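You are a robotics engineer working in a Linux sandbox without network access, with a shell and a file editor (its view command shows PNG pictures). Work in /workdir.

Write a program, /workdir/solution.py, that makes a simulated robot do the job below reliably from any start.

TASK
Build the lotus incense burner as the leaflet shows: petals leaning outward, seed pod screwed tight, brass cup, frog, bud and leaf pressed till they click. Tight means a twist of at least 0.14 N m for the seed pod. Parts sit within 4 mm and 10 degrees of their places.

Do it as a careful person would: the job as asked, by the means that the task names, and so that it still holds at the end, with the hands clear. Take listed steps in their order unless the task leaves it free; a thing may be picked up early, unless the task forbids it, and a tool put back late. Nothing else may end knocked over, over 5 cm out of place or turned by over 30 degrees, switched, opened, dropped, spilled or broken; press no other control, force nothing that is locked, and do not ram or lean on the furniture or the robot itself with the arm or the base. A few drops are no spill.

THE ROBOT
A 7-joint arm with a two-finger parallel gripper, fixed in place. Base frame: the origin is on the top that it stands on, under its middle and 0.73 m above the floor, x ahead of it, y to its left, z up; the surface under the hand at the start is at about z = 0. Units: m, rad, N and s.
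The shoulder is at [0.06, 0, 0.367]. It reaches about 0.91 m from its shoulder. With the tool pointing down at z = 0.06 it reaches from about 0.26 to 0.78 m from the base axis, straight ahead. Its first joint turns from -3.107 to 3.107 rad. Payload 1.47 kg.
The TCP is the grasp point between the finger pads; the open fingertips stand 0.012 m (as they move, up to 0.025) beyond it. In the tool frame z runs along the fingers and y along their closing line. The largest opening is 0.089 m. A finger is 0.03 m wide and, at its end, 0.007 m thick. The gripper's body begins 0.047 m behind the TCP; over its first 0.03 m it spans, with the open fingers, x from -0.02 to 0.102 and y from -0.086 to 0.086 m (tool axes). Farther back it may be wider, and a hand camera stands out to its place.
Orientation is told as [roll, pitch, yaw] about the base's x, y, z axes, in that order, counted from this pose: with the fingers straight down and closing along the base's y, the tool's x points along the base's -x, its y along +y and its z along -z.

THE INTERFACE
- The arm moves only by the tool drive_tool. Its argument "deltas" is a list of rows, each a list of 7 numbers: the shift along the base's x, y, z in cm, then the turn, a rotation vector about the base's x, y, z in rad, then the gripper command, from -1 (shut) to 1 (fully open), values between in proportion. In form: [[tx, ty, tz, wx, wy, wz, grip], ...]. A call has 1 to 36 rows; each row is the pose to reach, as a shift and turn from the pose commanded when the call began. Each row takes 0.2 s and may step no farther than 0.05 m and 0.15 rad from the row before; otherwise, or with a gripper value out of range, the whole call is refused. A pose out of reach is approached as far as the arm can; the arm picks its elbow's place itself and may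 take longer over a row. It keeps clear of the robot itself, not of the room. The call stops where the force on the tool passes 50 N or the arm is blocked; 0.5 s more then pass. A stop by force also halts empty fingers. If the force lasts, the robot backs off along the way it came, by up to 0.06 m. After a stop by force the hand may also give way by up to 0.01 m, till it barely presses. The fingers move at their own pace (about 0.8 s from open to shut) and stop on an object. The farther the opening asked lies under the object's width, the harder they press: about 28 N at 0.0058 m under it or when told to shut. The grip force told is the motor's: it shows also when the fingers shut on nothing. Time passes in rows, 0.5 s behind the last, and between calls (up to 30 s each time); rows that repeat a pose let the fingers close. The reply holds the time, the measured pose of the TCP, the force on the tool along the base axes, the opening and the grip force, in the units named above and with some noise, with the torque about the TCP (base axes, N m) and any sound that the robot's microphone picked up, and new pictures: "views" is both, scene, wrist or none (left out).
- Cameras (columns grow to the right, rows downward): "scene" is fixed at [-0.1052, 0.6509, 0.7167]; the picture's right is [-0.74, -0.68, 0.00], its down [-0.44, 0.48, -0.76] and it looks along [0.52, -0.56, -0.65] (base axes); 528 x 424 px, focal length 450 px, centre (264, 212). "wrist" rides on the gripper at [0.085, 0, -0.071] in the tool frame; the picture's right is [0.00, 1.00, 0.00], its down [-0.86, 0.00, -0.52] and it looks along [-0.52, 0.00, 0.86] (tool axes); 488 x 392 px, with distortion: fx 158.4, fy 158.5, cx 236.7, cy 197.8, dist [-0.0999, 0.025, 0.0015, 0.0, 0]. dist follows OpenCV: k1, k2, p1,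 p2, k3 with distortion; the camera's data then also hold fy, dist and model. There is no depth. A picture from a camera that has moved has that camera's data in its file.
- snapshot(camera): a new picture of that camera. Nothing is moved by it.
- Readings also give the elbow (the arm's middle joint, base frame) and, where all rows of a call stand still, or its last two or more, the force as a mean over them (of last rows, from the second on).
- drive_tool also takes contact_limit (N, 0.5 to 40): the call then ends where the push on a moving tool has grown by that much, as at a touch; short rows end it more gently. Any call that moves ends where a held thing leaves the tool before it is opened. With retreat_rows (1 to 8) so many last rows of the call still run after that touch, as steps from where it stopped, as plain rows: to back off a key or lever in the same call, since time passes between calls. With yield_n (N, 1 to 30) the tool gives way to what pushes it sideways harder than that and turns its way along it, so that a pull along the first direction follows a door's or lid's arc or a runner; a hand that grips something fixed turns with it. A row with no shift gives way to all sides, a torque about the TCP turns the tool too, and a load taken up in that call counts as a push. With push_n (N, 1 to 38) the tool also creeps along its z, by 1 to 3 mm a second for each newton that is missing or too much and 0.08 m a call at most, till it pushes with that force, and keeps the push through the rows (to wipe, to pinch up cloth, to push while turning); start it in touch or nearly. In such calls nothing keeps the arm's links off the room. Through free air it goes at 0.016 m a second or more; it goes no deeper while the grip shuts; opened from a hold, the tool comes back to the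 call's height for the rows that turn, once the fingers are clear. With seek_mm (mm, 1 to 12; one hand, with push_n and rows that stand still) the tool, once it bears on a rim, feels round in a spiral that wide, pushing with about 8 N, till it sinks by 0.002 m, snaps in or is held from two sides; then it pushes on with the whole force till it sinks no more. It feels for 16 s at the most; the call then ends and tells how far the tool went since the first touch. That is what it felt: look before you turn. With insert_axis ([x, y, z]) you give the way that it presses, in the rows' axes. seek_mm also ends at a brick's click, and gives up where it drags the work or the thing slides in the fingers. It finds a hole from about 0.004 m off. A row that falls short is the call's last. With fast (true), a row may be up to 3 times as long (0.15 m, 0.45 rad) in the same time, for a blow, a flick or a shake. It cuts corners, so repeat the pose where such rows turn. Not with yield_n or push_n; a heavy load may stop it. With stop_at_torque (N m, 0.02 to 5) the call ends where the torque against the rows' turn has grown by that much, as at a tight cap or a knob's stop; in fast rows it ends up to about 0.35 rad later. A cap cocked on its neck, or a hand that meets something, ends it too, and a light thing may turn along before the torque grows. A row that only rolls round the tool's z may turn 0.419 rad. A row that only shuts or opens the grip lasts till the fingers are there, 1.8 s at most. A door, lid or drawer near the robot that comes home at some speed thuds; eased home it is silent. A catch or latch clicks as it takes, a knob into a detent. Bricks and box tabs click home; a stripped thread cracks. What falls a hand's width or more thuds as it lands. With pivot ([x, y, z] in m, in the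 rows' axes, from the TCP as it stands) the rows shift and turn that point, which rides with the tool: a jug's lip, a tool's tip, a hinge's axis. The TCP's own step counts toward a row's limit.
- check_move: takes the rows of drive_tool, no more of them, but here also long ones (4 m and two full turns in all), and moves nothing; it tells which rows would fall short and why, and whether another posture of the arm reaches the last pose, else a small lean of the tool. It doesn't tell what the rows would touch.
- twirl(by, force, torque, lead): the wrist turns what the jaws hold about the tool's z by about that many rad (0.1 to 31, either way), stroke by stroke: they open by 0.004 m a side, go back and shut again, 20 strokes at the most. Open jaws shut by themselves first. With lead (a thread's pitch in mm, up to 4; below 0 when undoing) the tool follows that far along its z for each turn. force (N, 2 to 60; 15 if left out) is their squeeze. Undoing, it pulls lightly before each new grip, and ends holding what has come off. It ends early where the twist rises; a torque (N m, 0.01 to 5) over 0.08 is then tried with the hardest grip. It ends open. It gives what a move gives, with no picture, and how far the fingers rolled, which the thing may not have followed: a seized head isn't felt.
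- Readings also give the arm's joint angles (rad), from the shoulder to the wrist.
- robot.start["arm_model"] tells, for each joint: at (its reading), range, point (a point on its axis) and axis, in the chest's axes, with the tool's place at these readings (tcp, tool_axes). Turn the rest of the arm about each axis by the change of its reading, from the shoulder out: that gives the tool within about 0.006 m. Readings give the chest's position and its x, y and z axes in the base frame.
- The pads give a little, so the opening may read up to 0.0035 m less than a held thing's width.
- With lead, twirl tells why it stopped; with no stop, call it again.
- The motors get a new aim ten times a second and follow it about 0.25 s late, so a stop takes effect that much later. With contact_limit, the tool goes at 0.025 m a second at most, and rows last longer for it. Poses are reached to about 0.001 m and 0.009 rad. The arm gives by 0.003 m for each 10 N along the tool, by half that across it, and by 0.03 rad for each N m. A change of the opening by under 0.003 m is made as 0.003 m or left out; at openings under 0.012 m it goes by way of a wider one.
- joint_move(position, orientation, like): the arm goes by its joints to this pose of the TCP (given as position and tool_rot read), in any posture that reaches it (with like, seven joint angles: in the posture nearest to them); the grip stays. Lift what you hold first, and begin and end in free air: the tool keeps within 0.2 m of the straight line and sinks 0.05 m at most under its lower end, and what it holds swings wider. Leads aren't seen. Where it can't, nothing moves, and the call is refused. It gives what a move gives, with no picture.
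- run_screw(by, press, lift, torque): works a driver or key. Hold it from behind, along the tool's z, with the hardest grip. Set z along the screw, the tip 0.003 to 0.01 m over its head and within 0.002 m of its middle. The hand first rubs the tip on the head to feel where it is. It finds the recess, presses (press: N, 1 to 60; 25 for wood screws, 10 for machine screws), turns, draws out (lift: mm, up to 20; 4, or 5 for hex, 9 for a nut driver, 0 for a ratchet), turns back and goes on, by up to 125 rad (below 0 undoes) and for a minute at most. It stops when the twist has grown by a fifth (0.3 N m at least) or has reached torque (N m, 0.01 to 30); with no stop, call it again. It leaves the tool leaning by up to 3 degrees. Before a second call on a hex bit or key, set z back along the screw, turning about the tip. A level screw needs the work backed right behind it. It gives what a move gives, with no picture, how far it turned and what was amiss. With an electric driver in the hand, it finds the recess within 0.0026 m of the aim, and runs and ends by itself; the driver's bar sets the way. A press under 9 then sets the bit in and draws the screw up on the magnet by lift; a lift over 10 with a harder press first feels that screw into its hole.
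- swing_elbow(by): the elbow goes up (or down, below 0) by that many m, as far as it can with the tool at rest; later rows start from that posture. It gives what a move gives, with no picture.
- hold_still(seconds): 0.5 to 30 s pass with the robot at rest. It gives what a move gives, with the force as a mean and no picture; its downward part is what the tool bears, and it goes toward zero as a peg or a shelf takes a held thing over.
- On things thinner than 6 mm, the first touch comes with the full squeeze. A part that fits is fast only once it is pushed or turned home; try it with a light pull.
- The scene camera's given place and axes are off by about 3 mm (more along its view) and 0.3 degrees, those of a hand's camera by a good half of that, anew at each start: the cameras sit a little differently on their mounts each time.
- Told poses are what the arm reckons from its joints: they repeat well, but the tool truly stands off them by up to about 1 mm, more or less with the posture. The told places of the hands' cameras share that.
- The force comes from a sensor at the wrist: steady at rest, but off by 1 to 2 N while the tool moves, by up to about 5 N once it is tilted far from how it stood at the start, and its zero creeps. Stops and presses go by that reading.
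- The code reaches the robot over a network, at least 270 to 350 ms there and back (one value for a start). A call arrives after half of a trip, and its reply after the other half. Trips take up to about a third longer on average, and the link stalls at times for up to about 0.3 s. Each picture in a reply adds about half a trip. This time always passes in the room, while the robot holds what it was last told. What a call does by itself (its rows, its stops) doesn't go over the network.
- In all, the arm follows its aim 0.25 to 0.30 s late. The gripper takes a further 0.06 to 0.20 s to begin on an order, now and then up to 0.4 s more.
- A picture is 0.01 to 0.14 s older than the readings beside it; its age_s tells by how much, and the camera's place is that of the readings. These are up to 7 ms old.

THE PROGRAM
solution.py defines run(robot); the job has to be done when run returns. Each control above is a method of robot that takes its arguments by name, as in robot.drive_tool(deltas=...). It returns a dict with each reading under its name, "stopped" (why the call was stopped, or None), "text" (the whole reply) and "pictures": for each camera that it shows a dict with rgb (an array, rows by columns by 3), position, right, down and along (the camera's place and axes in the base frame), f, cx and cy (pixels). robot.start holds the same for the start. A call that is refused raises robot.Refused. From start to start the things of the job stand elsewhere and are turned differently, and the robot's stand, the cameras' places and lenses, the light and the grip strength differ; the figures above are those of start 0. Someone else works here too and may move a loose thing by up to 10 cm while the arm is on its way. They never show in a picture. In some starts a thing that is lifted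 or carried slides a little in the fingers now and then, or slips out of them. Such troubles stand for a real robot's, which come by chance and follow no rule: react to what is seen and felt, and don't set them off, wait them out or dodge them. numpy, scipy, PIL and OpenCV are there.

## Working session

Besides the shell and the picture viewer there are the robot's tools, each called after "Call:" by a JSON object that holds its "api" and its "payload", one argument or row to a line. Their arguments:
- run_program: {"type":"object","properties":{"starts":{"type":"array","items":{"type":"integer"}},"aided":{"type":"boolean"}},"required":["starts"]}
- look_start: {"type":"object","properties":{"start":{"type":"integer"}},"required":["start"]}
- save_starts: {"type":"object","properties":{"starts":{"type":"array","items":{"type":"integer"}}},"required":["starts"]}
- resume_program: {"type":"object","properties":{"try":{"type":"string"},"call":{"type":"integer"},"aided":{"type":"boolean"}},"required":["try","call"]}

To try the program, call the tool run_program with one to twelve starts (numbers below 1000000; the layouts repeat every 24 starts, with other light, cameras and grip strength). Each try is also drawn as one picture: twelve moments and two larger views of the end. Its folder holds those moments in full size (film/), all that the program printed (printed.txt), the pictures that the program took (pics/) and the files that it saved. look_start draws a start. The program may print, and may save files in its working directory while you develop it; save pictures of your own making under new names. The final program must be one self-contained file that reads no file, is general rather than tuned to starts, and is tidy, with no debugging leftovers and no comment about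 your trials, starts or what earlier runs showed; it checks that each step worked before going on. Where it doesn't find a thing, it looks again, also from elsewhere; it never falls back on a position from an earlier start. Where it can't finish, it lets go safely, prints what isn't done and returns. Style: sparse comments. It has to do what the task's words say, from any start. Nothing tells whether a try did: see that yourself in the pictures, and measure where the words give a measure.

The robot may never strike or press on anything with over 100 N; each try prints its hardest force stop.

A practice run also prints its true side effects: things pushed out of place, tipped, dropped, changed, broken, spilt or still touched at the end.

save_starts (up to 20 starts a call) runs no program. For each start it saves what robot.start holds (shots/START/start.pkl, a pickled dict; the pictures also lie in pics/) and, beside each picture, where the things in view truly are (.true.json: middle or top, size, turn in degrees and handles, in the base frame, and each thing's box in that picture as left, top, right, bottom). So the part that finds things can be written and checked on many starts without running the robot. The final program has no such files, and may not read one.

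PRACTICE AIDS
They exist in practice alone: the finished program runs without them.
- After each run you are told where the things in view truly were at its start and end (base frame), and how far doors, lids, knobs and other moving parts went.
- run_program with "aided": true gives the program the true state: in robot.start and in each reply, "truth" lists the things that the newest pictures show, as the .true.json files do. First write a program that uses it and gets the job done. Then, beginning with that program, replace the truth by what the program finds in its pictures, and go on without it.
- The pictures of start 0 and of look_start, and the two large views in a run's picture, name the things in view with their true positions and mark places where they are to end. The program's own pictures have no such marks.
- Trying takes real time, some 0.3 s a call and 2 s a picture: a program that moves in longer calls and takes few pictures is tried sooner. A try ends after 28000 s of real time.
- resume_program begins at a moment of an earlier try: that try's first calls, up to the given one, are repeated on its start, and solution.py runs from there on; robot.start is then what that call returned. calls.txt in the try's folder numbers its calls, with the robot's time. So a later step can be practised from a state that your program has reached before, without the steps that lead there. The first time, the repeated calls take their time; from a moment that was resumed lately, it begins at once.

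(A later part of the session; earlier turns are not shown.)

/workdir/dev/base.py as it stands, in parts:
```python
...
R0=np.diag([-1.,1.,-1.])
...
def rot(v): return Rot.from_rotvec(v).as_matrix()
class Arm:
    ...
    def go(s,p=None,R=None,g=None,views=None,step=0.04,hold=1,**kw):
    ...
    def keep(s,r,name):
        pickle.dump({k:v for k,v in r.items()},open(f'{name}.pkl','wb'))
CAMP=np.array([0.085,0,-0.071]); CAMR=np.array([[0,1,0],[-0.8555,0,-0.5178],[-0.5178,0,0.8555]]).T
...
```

View /workdir/runs/004_start0/film.png

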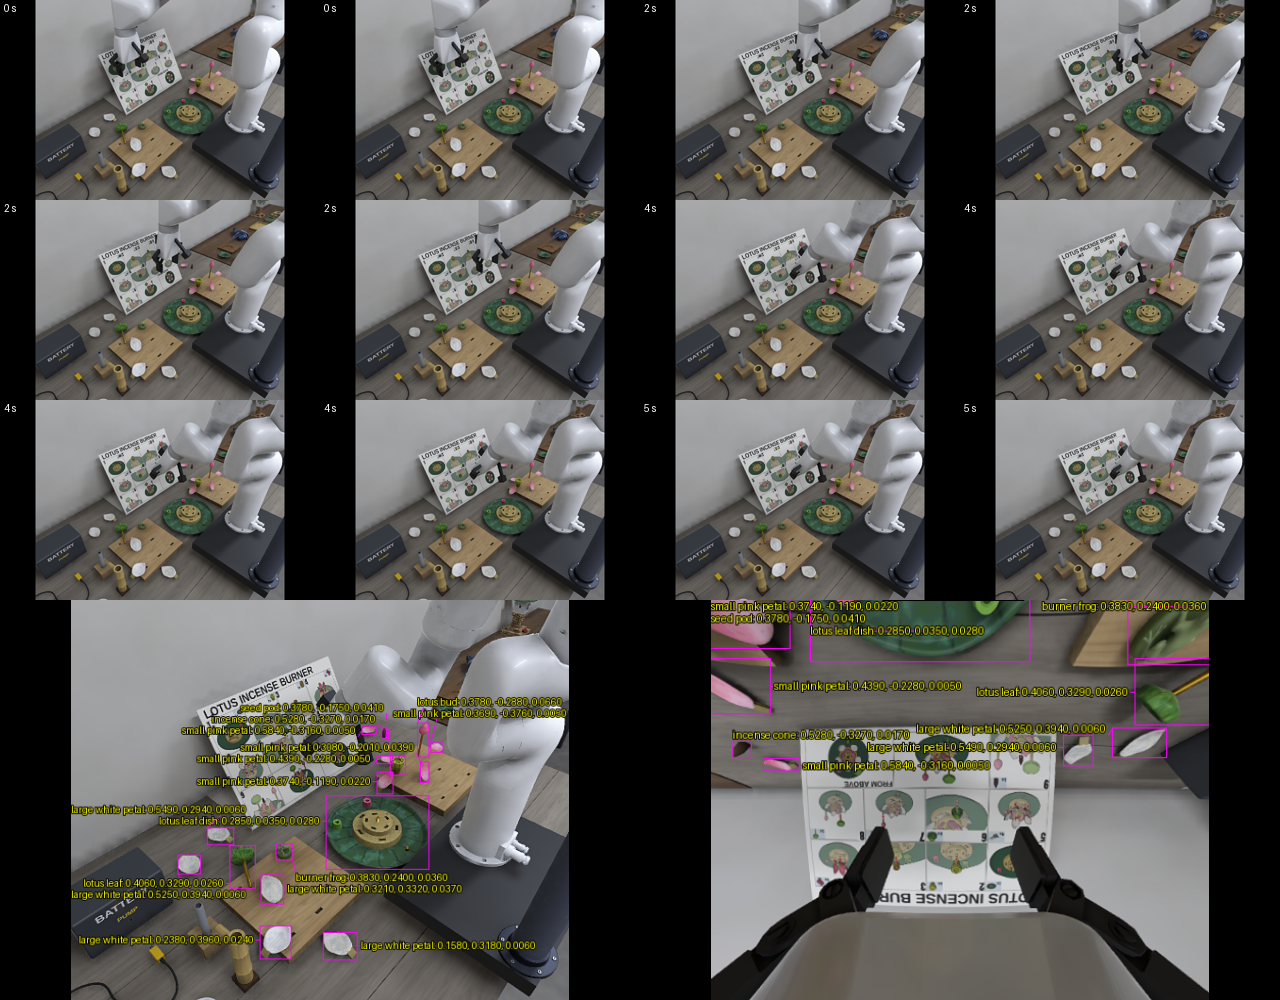

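```bash
cd /workdir; python3 -c "
import pickle, numpy as np
p=pickle.load(open('shots/0/start.pkl','rb'))['pictures']['scene']
def g(u,v,z):
    d=p['along']+p['right']*(u/3-p['cx'])/p['f']+p['down']*(v/3-p['cy'])/p['f']
    return (p['position']+d*(z-p['position'][2])/d[2]).round(3)
print(g(577,730,0),g(932,500,0),g(398,352,.265),g(820,180,.265))
for z in (0.03,0.05,0.07,0.09): print(z,'plate',g(998,908,z),g(1478,1228,z), g(1325,850,z))
"
cat dev/base.py > solution.py; cat >> solution.py <<'EOF'
def run(robot):
    A=Arm(robot)
    A.go([0.40,0.06,0.3])
    R=rot([0,0,np.pi*0.99])@R0
    r=A.go([0.40,0.06,0.3],rot([0,0,np.pi/2])@R0);print(r['text'])
    r=A.go([0.40,0.06,0.3],rot([0,0,np.pi])@R0);print(r['text'])
EOF
```

```text
[0.511 0.222 0.   ] [ 0.502 -0.2    0.   ] [0.657 0.222 0.265] [ 0.645 -0.199  0.265]
0.03 plate [0.165 0.165 0.03 ] [-0.14   0.165  0.03 ] [ 0.034 -0.021  0.03 ]
0.05 plate [0.157 0.179 0.05 ] [-0.139  0.179  0.05 ] [ 0.03  -0.001  0.05 ]
0.07 plate [0.149 0.193 0.07 ] [-0.138  0.193  0.07 ] [0.026 0.018 0.07 ]
0.09 plate [0.141 0.207 0.09 ] [-0.137  0.207  0.09 ] [0.022 0.038 0.09 ]
```

```bash
cd /workdir; cat dev/base.py > solution.py; cat >> solution.py <<'EOF'
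def run(robot):
    A=Arm(robot)
    A.go([0.42,0.06,0.25],g=-1)
    up=np.array([0.48,0,0.877]); n=np.array([-0.877,0,0.48])
    k=0
    for side,ys in ((1,(0.17,0.065)),(-1,(-0.04,-0.145))):
      for y in ys:
        for h in (0.22,0.14,0.06):
            tilt=0.95 if h>0.1 else 0.8
            R=rot([0,-tilt,0])@rot([0,0,-side*np.pi/2])@R0
            p=np.array([0.506,y,0])+up*h+n*0.035
            p=p-R[:,0]*0.07
            if h==0.22 and y==ys[0]:
                A.go([0.45,0.0,0.25],R0)
                A.go([0.45,0.0,0.25],rot([0,0,-side*np.pi/2])@R0)
                A.go(p+n*0.05,R)
            r=A.go(p,R,views='wrist'); A.keep(r,f'l{k}'); k+=1
    A.go([0.45,0.0,0.25])
EOF
```

```text
(no output)
```

Call:
{"api": "run_program", "payload": {
  "starts": [0]
}}

```text
start 0: the program ran to its end; ended at 43 s after 20 calls; force stops 0; side effects: none; picture: runs/005_start0/film.png
truly, at the start (base frame, m): lotus leaf dish middle [0.285, 0.035, 0.028], turned -92.0 degrees; small pink petal middle [0.374, -0.119, 0.022], turned -92.0 degrees; small pink petal middle [0.584, -0.316, 0.005], turned -101.0 degrees; small pink petal middle [0.369, -0.376, 0.005], turned 119.0 degrees; small pink petal middle [0.308, -0.201, 0.039], turned 0.0 degrees; small pink petal middle [0.439, -0.228, 0.005], turned -142.0 degrees; large white petal middle [0.238, 0.396, 0.024], turned -74.0 degrees; large white petal middle [0.158, 0.318, 0.006], turned 6.0 degrees; large white petal middle [0.549, 0.294, 0.006], turned 15.0 degrees; large white petal middle [0.321, 0.332, 0.037], turned 0.0 degrees; large white petal middle [0.525, 0.394, 0.006], turned 175.0 degrees; incense cone middle [0.528, -0.327, 0.017], turned -54.0 degrees; seed pod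 middle [0.378, -0.175, 0.041], turned 90.0 degrees; lotus bud middle [0.378, -0.288, 0.066], turned -90.0 degrees; lotus leaf middle [0.406, 0.329, 0.026], turned 152.0 degrees; burner frog middle [0.383, 0.24, 0.036], turned -90.0 degrees
truly, at the end (base frame, m): lotus leaf dish middle [0.285, 0.035, 0.028], turned -92.0 degrees; small pink petal middle [0.374, -0.119, 0.022], turned -92.0 degrees; small pink petal middle [0.584, -0.316, 0.005], turned -101.0 degrees; small pink petal middle [0.369, -0.376, 0.005], turned 119.0 degrees; small pink petal middle [0.308, -0.201, 0.039], turned 0.0 degrees; small pink petal middle [0.439, -0.228, 0.005], turned -142.0 degrees; large white petal middle [0.238, 0.396, 0.024], turned -74.0 degrees; large white petal middle [0.158, 0.318, 0.006], turned 6.0 degrees; large white petal middle [0.549, 0.294, 0.006], turned 15.0 degrees; large white petal middle [0.321, 0.332, 0.037], turned 0.0 degrees; large white petal middle [0.525, 0.394, 0.006], turned 175.0 degrees; incense cone middle [0.528, -0.327, 0.017], turned -54.0 degrees; seed pod middle [0.378, -0.175, 0.041], turned 90.0 degrees; lotus bud middle [0.378, -0.288, 0.066], turned -90.0 degrees; lotus leaf middle [0.406, 0.329, 0.026], turned 152.0 degrees; burner frog middle [0.383, 0.24, 0.036], turned -90.0 degrees
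```

```bash
cd /workdir; cat runs/005_start0/printed.txt | head -40; cat > dev/cam.py <<'EOF'
import numpy as np, cv2, pickle
def project(p,X):
    X=np.asarray(X,float)-np.asarray(p['position'])
    z=X@p['along']; x=X@p['right']/z; y=X@p['down']/z
    if 'dist' in p:
        k1,k2,p1,p2,k3=p['dist']; r2=x*x+y*y; s=1+k1*r2+k2*r2*r2+k3*r2**3
        x,y=x*s+2*p1*x*y+p2*(r2+2*x*x),y*s+p1*(r2+2*y*y)+2*p2*x*y
    return np.stack([p['cx']+p['f']*x,p['cy']+p.get('fy',p['f'])*y],-1),z
def warp(p,o,u,v,w,h,res):
    a,b=np.meshgrid(np.arange(int(w/res))*res,np.arange(int(h/res))*res)
    X=np.array(o)+a[...,None]*np.array(u)+b[...,None]*np.array(v)
    uv,z=project(p,X); uv[z<0]=-10
    return cv2.remap(p['rgb'][:,:,::-1].copy(),uv[...,0].astype('f4'),uv[...,1].astype('f4'),cv2.INTER_CUBIC)
def L(f): return pickle.load(open(f,'rb'))
EOF
python3 -c "
import sys; sys.path.insert(0,'dev')
from cam import *
up=np.array([0.48,0,0.877])
ims={}
k=0
for y in (0.17,0.065,-0.04,-0.145):
    for h in (0.22,0.14,0.06):
        p=L(f'runs/005_start0/l{k}.pkl')['pictures']['wrist']; k+=1
        o=np.array([0.506,y+0.06,0])+up*(h+0.05)
        ims[y,h]=warp(p,o,[0,-1,0],-up,0.12,0.10,0.0003)
cv2.imwrite('view/leaflet.png',np.vstack([np.hstack([ims[y,h] for y in (0.17,0.065,-0.04,-0.145)]) for h in (0.22,0.14,0.06)]))
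"
```

```text
(no output)
```

View /workdir/view/leaflet.png

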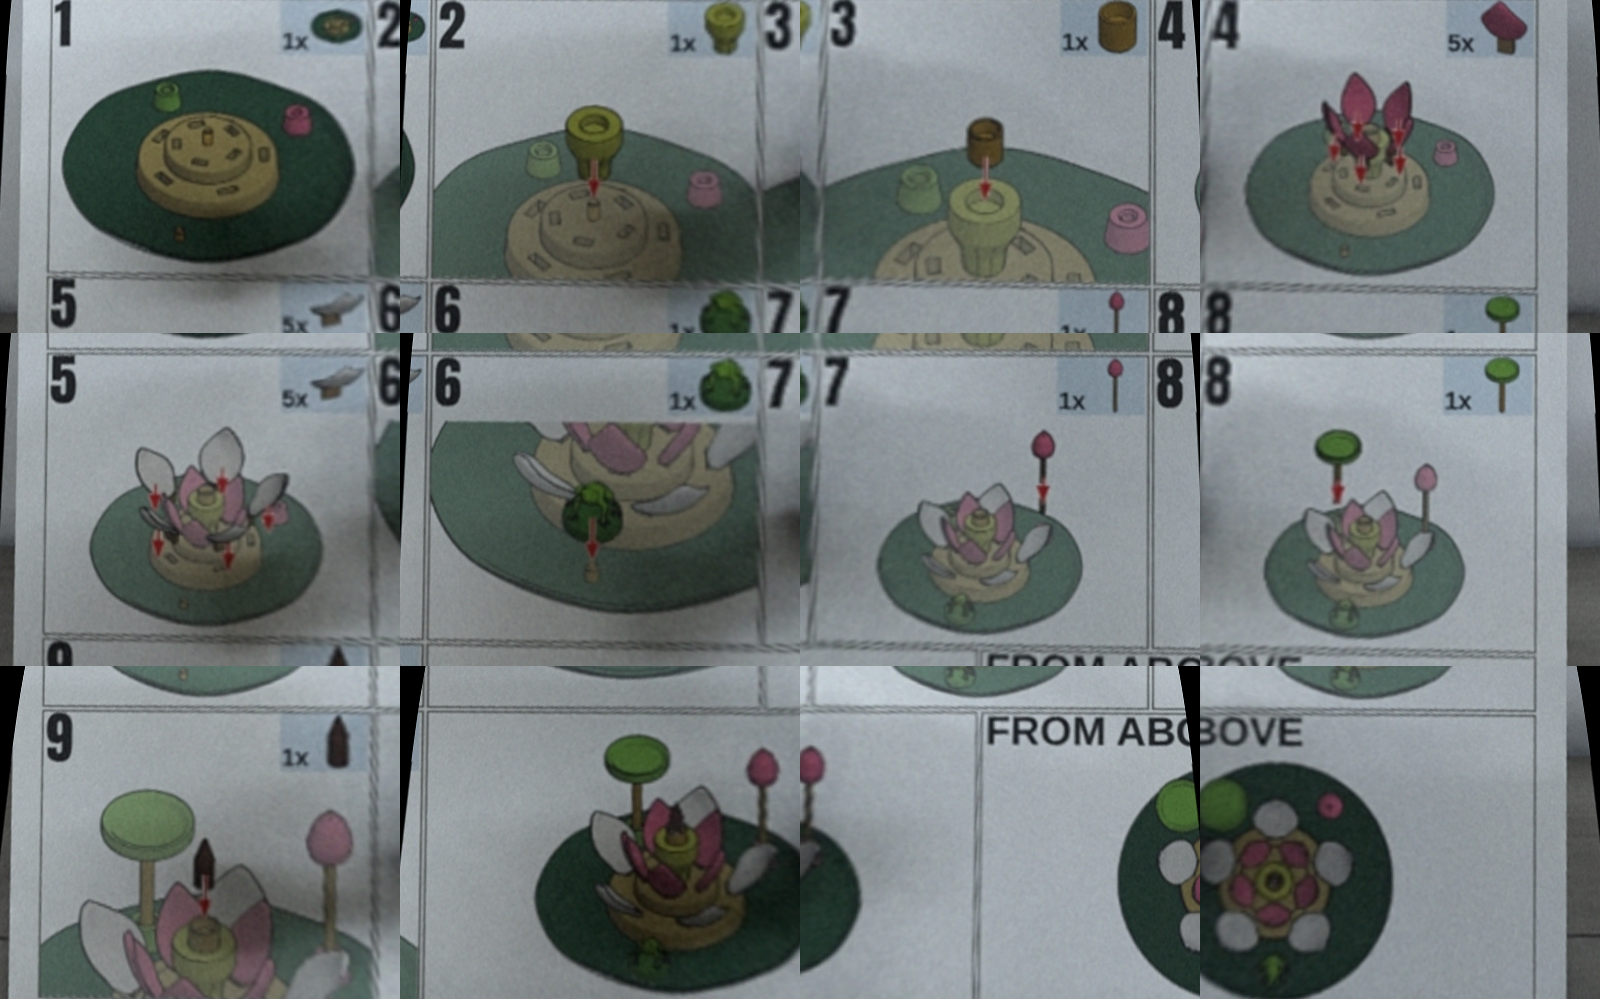

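```bash
cd /workdir
cat >> dev/base.py <<'EOF'
class Kin:
    def __init__(s,start):
        m=start['arm_model']; s.at=np.array(m['at']); s.lim=np.array(m['range'])
        c=np.array(start['chest position'])
        s.pt=np.array(m['point'])+c; s.ax=np.array(m['axis']); s.ax/=np.linalg.norm(s.ax,axis=1)[:,None]
        s.tcp=np.array(m['tcp'])+c; s.R=Rot.from_matrix(np.array(m['tool_axes']).T).as_matrix()
    def fk(s,q):
        R=np.eye(3); t=np.zeros(3); P=[]; A=[]
        for i in range(7):
            P.append(R@s.pt[i]+t); A.append(R@s.ax[i])
            Q=cv2.Rodrigues(s.ax[i]*(q[i]-s.at[i]))[0]
            t=t+R@(s.pt[i]-Q@s.pt[i]); R=R@Q
        return R@s.tcp+t,R@s.R,np.array(P),np.array(A)
    def ik(s,p,R,q,it=60):
        q=np.array(q,float)
        for k in range(it):
            x,Q,P,A=s.fk(q)
            e=np.r_[p-x,0.25*cv2.Rodrigues(R@Q.T)[0].ravel()]
            if np.abs(e).max()<2e-4: return q
            J=np.vstack([np.cross(A,x-P).T,0.25*A.T])
            dq=J.T@np.linalg.solve(J@J.T+1e-4*np.eye(6),e)
            dq*=min(1,0.4/np.abs(dq).max())
            q=np.clip(q+dq,s.lim[:,0]+0.03,s.lim[:,1]-0.03)
        return None
    def best(s,p,R):
        az=np.arctan2(p[1],p[0]-0.06); out=[]
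        for j7 in (-2,0,2):
            q=s.ik(p,R,[az,0,0,2.2,0,0.9,j7])
            if q is not None: out.append((abs(q[2])+abs(q[4])*0.5+0.1*abs(q[6]),list(q)))
        return min(out)[1] if out else None
def rpy(R): return [float(x) for x in Rot.from_matrix(R@R0.T).as_euler('xyz')]
def jump(A,K,p,R):
    q=K.best(np.array(p),R)
    kw={'like':[float(x) for x in q]} if q is not None else {}
    r=A.r.joint_move(position=[float(x) for x in p],orientation=rpy(R),**kw)
    A.p=np.array(p,float); A.R=R; A.last=r
    return r
EOF
python3 -c "
import sys; sys.path.insert(0,'dev')
from base import *
np.set_printoptions(precision=4,suppress=True)
K=Kin(pickle.load(open('shots/0/start.pkl','rb')))
for x in K.fk(np.zeros(7)): print(x)
for s in range(24):
    d=pickle.load(open(f'shots/{s}/start.pkl','rb')); x,R,P,A=K.fk(d['joint angles']); print(s,d['joint angles'],(x-d['position'])*1000)
for x in (0.3,0.26,0.22,0.19,0.16):
    print(x,np.array(K.best(np.array([x,0.035,0.04]),rot([0,0,3])@R0)))
"
```

```text
[-0.0411  0.0001  1.2495]
[[-1.     -0.0001 -0.0001]
 [ 0.0001 -1.     -0.0001]
 [-0.0001 -0.0001  1.    ]]
[[ 0.0599  0.      0.3672]
 [ 0.0599  0.      0.3672]
 [ 0.0599 -0.      0.6602]
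 [ 0.1123 -0.      0.6603]
 [ 0.0348  0.      1.0028]
 [ 0.0348  0.      1.0028]
 [-0.0411  0.      1.0998]]
[[ 0.      0.      1.    ]
 [-0.      1.      0.    ]
 [ 0.      0.      1.    ]
 [ 0.0001  1.      0.    ]
 [-0.0001 -0.      1.    ]
 [ 0.0002  1.     -0.    ]
 [-0.     -0.0001  1.    ]]
0 [-0.052, 0.122, 0.471, 2.145, -0.072, 0.888, -2.679] [-0.3431  0.364   0.8861]
1 [1.117, 0.853, -1.592, 2.063, 0.911, 1.271, 2.29] [0.0217 0.4028 0.3466]
2 [-0.958, -0.539, 0.34, 2.552, 0.192, 1.112, 2.393] [0.2399 0.1624 0.499 ]
3 [1.276, -0.48, -0.749, 2.34, -0.342, 1.189, -2.419] [ 0.1425 -0.3522  0.4591]
4 [1.14, 0.038, 0.122, 2.016, -0.005, 1.087, -1.88] [-0.8348  0.2855  0.2721]
5 [0.052, 0.134, 0.433, 2.122, -0.072, 0.897, -2.613] [ 0.633  -0.4716  0.8241]
6 [1.414, -0.726, -1.326, 2.335, -0.78, 1.159, -2.597] [ 0.0185 -0.2568  0.3905]
7 [0.99, 0.157, 0.096, 2.063, -0.017, 0.922, -2.049] [-0.6161  0.5169  0.7789]
8 [-1.484, 0.653, 1.754, 2.098, -0.677, 1.262, -2.585] [-0.4386 -0.3039 -0.4625]
9 [1.491, -0.67, -1.203, 2.274, -0.661, 1.229, -2.506] [-0.4636 -0.7913  0.0248]
10 [1.44, -0.703, -1.314, 2.334, -0.756, 1.15, -2.574] [-0.2584 -0.2944  0.3766]
11 [-0.272, -0.033, 0.059, 2.32, 0.009, 0.857, 2.923] [ 0.0021  0.1578 -0.1393]
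12 [1.115, -0.248, 0.103, 2.244, 0.028, 1.143, -1.937] [ 0.4201 -0.043   1.1608]
13 [1.562, -0.513, -1.239, 2.335, -0.56, 1.061, -2.477] [ 0.2804 -0.2774  0.4902]
14 [0.726, 0.065, 0.101, 1.932, -0.007, 1.147, -2.311] [ 0.0648 -0.1059  0.1267]
15 [1.26, -0.304, -0.846, 2.428, -0.281, 0.937, -2.536] [-0.1044 -0.2252  0.3172]
16 [1.075, -0.038, 0.099, 2.285, 0.005, 0.895, -1.969] [ 0.3598 -0.4515 -0.3368]
17 [0.609, 0.051, 0.127, 2.136, -0.009, 0.955, -2.402] [ 0.1223 -0.1325  0.3034]
18 [0.983, -0.524, -0.51, 2.498, -0.274, 1.126, -2.489] [-0.0211 -0.5611 -0.063 ]
19 [1.651, -0.552, -1.155, 2.265, -0.546, 1.178, -2.356] [0.1955 0.2877 0.5705]
20 [-1.656, -0.901, 1.189, 2.217, 0.826, 1.431, 2.332] [-0.2903 -0.0279  0.0769]
21 [-1.143, 0.665, 1.525, 2.079, -0.742, 1.152, -2.414] [-0.0832 -1.0072 -0.3869]
22 [0.897, -0.703, -0.749, 2.416, -0.473, 1.312, -2.731] [-0.1308  0.1751 -0.2541]
23 [-1.611, -0.044, 0.023, 2.325, 0.002, 0.86, 1.555] [-0.2366  0.0229  0.5175]
0.3 [ 0.1442  0.2686  0.0005  2.986   0.001  -0.113   0.2852]
0.26 [ 0.1572  0.2519  0.0254  3.1025  0.0309 -0.2128  0.2931]
0.22 None
0.19 None
0.16 None
```

```bash
cd /workdir; cat >> dev/base.py <<'EOF'
def view_pose(target,az,tilt,dist,beta):
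    # ray heads toward azimuth az, tilted from straight down
    R=rot([0,0,az])@rot([0,-(tilt-beta),0])@R0
    d=R@np.array([-np.sin(beta),0,np.cos(beta)])
    return np.array(target)-d*dist-R@CAMP,R
def survey(robot,jobs):
    A=Arm(robot); K=Kin(robot.start); k=0
    A.go(A.p+[0,0,0.05])
    for name,target,views in jobs:
        for az,tilt,dist,beta in views:
            p,R=view_pose(target,np.radians(az),np.radians(tilt),dist,np.radians(beta))
            hi=p.copy(); hi[2]=max(0.24,p[2])
            if K.best(p,R) is None: print('no ik',name,az,tilt); continue
            try: jump(A,K,hi,R)
            except robot.Refused as e: print('refused',name,az,tilt,str(e)[:100]); continue
            r=A.go(p,R,views='wrist'); A.keep(r,f'{name}_{k}'); k+=1
            A.go(hi)
EOF
cat dev/base.py > solution.py; cat >> solution.py <<'EOF'
def run(robot):
    orb=lambda azs,t,d,b:[(a,t,d,b) for a in azs]
    survey(robot,[
     ('dish',[0.34,0.184,0.04],orb((10,100,190,280),0,0.2,15)+orb((10,100,190,280),0,0.11,11)+orb((45,135,225,315),45,0.16,25)+orb((90,180,270),70,0.16,30)),
     ('ws',[0.246,0.519,0.045],orb((0,90,270),0,0.11,11)+orb((0,45,90,135,315),70,0.09,30)),
     ('ps',[0.238,-0.085,0.045],orb((180,),10,0.11,5)+orb((90,135,180,),70,0.09,30)),
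     ('wl',[0.032,0.463,0.008],orb((0,90,180),0,0.10,11)+orb((0,45,90,135,180,225,270,315),62,0.085,30)),
     ('pl',[0.310,-0.254,0.006],orb((0,90,180),0,0.10,11)+orb((36,81,126,171,216,261,306,351),62,0.085,30)),
     ('frog',[0.383,0.39,0.036],orb((0,180),0,0.10,11)+orb((180,225,270,315),65,0.085,30)),
     ('pod',[0.378,-0.025,0.041],orb((90,270),0,0.11,11)+orb((270,315,),68,0.085,30)),
     ('cup',[0.458,-0.05,0.01],orb((90,),0,0.11,11)+orb((270,),60,0.085,30)),
     ('cone',[0.495,-0.142,0.017],orb((90,),0,0.11,11)+orb((90,),60,0.085,30)),
     ('bud',[0.378,-0.138,0.10],orb((90,),0,0.12,11)+orb((90,45),75,0.10,25)),
     ('leaf',[0.475,0.496,0.015],orb((90,270),0,0.12,11)+orb((160,250,340,),60,0.1,30)),
    ])
EOF
```

```text
(no output)
```

Call:
{"api": "run_program", "payload": {
  "starts": [10],
  "aided": true
}}

```text
start 10: the program ran to its end; ended at 513 s after 205 calls; force stops 2, the hardest at 171 N; side effects: none; picture: runs/006_start10/film.png
truly, at the start (base frame, m): lotus leaf dish middle [0.34, 0.184, 0.028], turned -85.0 degrees; small pink petal middle [0.31, -0.254, 0.005], turned -144.0 degrees; small pink petal middle [0.238, -0.085, 0.039], turned 0.0 degrees; small pink petal middle [0.169, -0.19, 0.005], turned -118.0 degrees; small pink petal middle [0.491, -0.043, 0.005], turned 136.0 degrees; small pink petal middle [0.551, -0.143, 0.005], turned 71.0 degrees; large white petal middle [0.246, 0.519, 0.037], turned 0.0 degrees; large white petal middle [0.032, 0.463, 0.006], turned 86.0 degrees; large white petal middle [0.065, 0.345, 0.006], turned -24.0 degrees; large white petal middle [0.321, 0.482, 0.037], turned 0.0 degrees; large white petal middle [0.321, 0.408, 0.037], turned 0.0 degrees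; incense cone middle [0.495, -0.142, 0.017], turned 17.0 degrees; seed pod middle [0.378, -0.025, 0.041], turned 90.0 degrees; brass incense cup middle [0.458, -0.05, 0.01], turned 80.0 degrees; lotus bud middle [0.378, -0.138, 0.066], turned -90.0 degrees; lotus leaf middle [0.475, 0.496, 0.015], turned -113.0 degrees
truly, at the end (base frame, m): lotus leaf dish middle [0.34, 0.184, 0.028], turned -85.0 degrees; small pink petal middle [0.31, -0.254, 0.005], turned -144.0 degrees; small pink petal middle [0.237, -0.085, 0.039], turned 0.0 degrees; small pink petal middle [0.169, -0.19, 0.005], turned -118.0 degrees; small pink petal middle [0.491, -0.043, 0.005], turned 136.0 degrees; small pink petal middle [0.551, -0.143, 0.005], turned 71.0 degrees; large white petal middle [0.246, 0.519, 0.037], turned 0.0 degrees; large white petal middle [0.032, 0.463, 0.006], turned 86.0 degrees; large white petal middle [0.065, 0.345, 0.006], turned -24.0 degrees; large white petal middle [0.321, 0.482, 0.037], turned 0.0 degrees; large white petal middle [0.321, 0.408, 0.037], turned 0.0 degrees; incense cone middle [0.495, -0.142, 0.017], turned 17.0 degrees; seed pod middle [0.376, -0.024, 0.041], turned 90.0 degrees; brass incense cup middle [0.458, -0.05, 0.01], turned 80.0 degrees; lotus bud middle [0.377, -0.139, 0.065], turned -90.0 degrees; lotus leaf middle [0.474, 0.495, 0.015], turned -113.0 degrees
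STOP stopped in row 6: the force on the tool passed its limit at 62 N (the readings are from after the stop); the commanded pose is now the measured one
short 0.02381542280462423 t: 131.3
position: [0.2459, 0.5891, 0.0929]
tool_rot: [0.007, 0.195, 1.576]
contact_force: [-0.1, -0.7, 2.2]
torque: [0.11, 0.01, 0.01]
grip_width: 0.0888
grasp_force: 0.1
joint angles: [1.321, 0.955, -0.059, 1.264, 0.0, 1.114, 2.848]
elbow: [0.1302, 0.2601, 0.4941]
joints allow a turn about the tool's z of: [0.524, -6.283]
chest position: [-0.0, 0.0001, 0.3671]
chest axes: [[1.0, 0.0, 0.0], [0.0, 1.0, 0.0], [0.0, 0.0, 1.0]]
stops so far: 1, the hardest at 62 N
stopped in row 6: the force on the tool passed its limit at 62 N (the readings are from after the stop); the commanded pose is now the measured one
no ik ps 180 10
STOP stopped in row 7: the force on the tool passed its limit at 171 N (the readings are from after the stop); the commanded pose is now the measured one
short 0.014728470806431441 t: 296.2
position: [0.3105, -0.1837, 0.0348]
tool_rot: [0.0, 0.192, 1.571]
contact_force: [-1.0, -0.6, 6.3]
torque: [0.11, -0.08, 0.09]
grip_width: 0.0892
grasp_force: 0.3
joint angles: [-0.684, 0.389, -0.079, 2.627, -1.632, 0.11, 2.442]
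elbow: [0.1812, -0.1039, 0.6179]
joints allow a turn about the tool's z of: [0.524, -6.283]
chest position: [-0.0, 0.0001, 0.3671]
chest axes: [[1.0, 0.0, 0.0001], [0.0, 1.0, 0.0], [-0.0001, 0.0, 1.0]]
stops so far: 2, the hardest at 171 N
stopped in row 7: the force on the tool passed its limit at 171 N (the readings are from after the stop); the commanded pose is now the measured one
no ik leaf 90 0
no ik leaf 250 60
```

```bash
cd /workdir; ls runs/006_start10/*.pkl | xargs -n1 basename | sort -t_ -k2 -n | tr '\n' ' '; cat > dev/sheet.py <<'EOF'
import sys; sys.path.insert(0,'/workdir/dev')
from cam import *
import glob,re
def files(run,name): return sorted(glob.glob(f'{run}/{name}_*.pkl'),key=lambda f:int(re.findall(r'_(\d+)\.pkl',f)[0]))
def virt(p,target,half,n=400):
    t=np.array(target,float); d=t-p['position']; d/=np.linalg.norm(d)
    up=np.array([0,0,1.]) if d[2]>-0.93 else np.array([1.,0,0])
    u=np.cross(d,up); u/=np.linalg.norm(u); v=np.cross(d,u)
    return warp(p,t-half*u-half*v,u,v,2*half+1e-9,2*half+1e-9,2*half/n)[:n,:n]
def grid(ims,c):
    ims=list(ims)
    while len(ims)%c: ims.append(np.zeros_like(ims[0]))
    return np.vstack([np.hstack(ims[i:i+c]) for i in range(0,len(ims),c)])
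def sheet(run,name,target,half,n=400):
    out=[]
    for f in files(run,name):
        im=virt(L(f)['pictures']['wrist'],target,half,n)
        im=np.clip(255*(im/255.)**0.75,0,255).astype('u1')
        cv2.putText(im,f.split('/')[-1][:-4],(3,15),0,0.5,(0,255,255),1); out.append(im)
    return out
EOF
python3 -c "
import sys; sys.path.insert(0,'dev')
from sheet import *
r='runs/006_start10'
cv2.imwrite('view/a.png',grid(sheet(r,'dish',[0.34,0.184,0.035],0.13)[:4]+sheet(r,'dish',[0.34,0.184,0.04],0.065)[4:8]+sheet(r,'dish',[0.34,0.184,0.035],0.11)[8:],4))
cv2.imwrite('view/b.png',grid(sheet(r,'ws',[0.246,0.519,0.04],0.04,320)+sheet(r,'ps',[0.238,-0.085,0.04],0.04,320)+sheet(r,'wl',[0.032,0.463,0.008],0.045,320),5))
cv2.imwrite('view/c.png',grid(sheet(r,'pl',[0.310,-0.254,0.006],0.04),4))
"
```

```text
dish_0.pkl dish_1.pkl dish_2.pkl dish_3.pkl dish_4.pkl dish_5.pkl dish_6.pkl dish_7.pkl dish_8.pkl dish_9.pkl dish_10.pkl dish_11.pkl dish_12.pkl dish_13.pkl dish_14.pkl ws_15.pkl ws_16.pkl ws_17.pkl ws_18.pkl ws_19.pkl ws_20.pkl ws_21.pkl ws_22.pkl ps_23.pkl ps_24.pkl ps_25.pkl wl_26.pkl wl_27.pkl wl_28.pkl wl_29.pkl wl_30.pkl wl_31.pkl wl_32.pkl wl_33.pkl wl_34.pkl wl_35.pkl wl_36.pkl pl_37.pkl pl_38.pkl pl_39.pkl pl_40.pkl pl_41.pkl pl_42.pkl pl_43.pkl pl_44.pkl pl_45.pkl pl_46.pkl pl_47.pkl frog_48.pkl frog_49.pkl frog_50.pkl frog_51.pkl frog_52.pkl frog_53.pkl pod_54.pkl pod_55.pkl pod_56.pkl pod_57.pkl cup_58.pkl cup_59.pkl cone_60.pkl cone_61.pkl bud_62.pkl bud_63.pkl bud_64.pkl leaf_65.pkl leaf_66.pkl leaf_67.pkl 
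```

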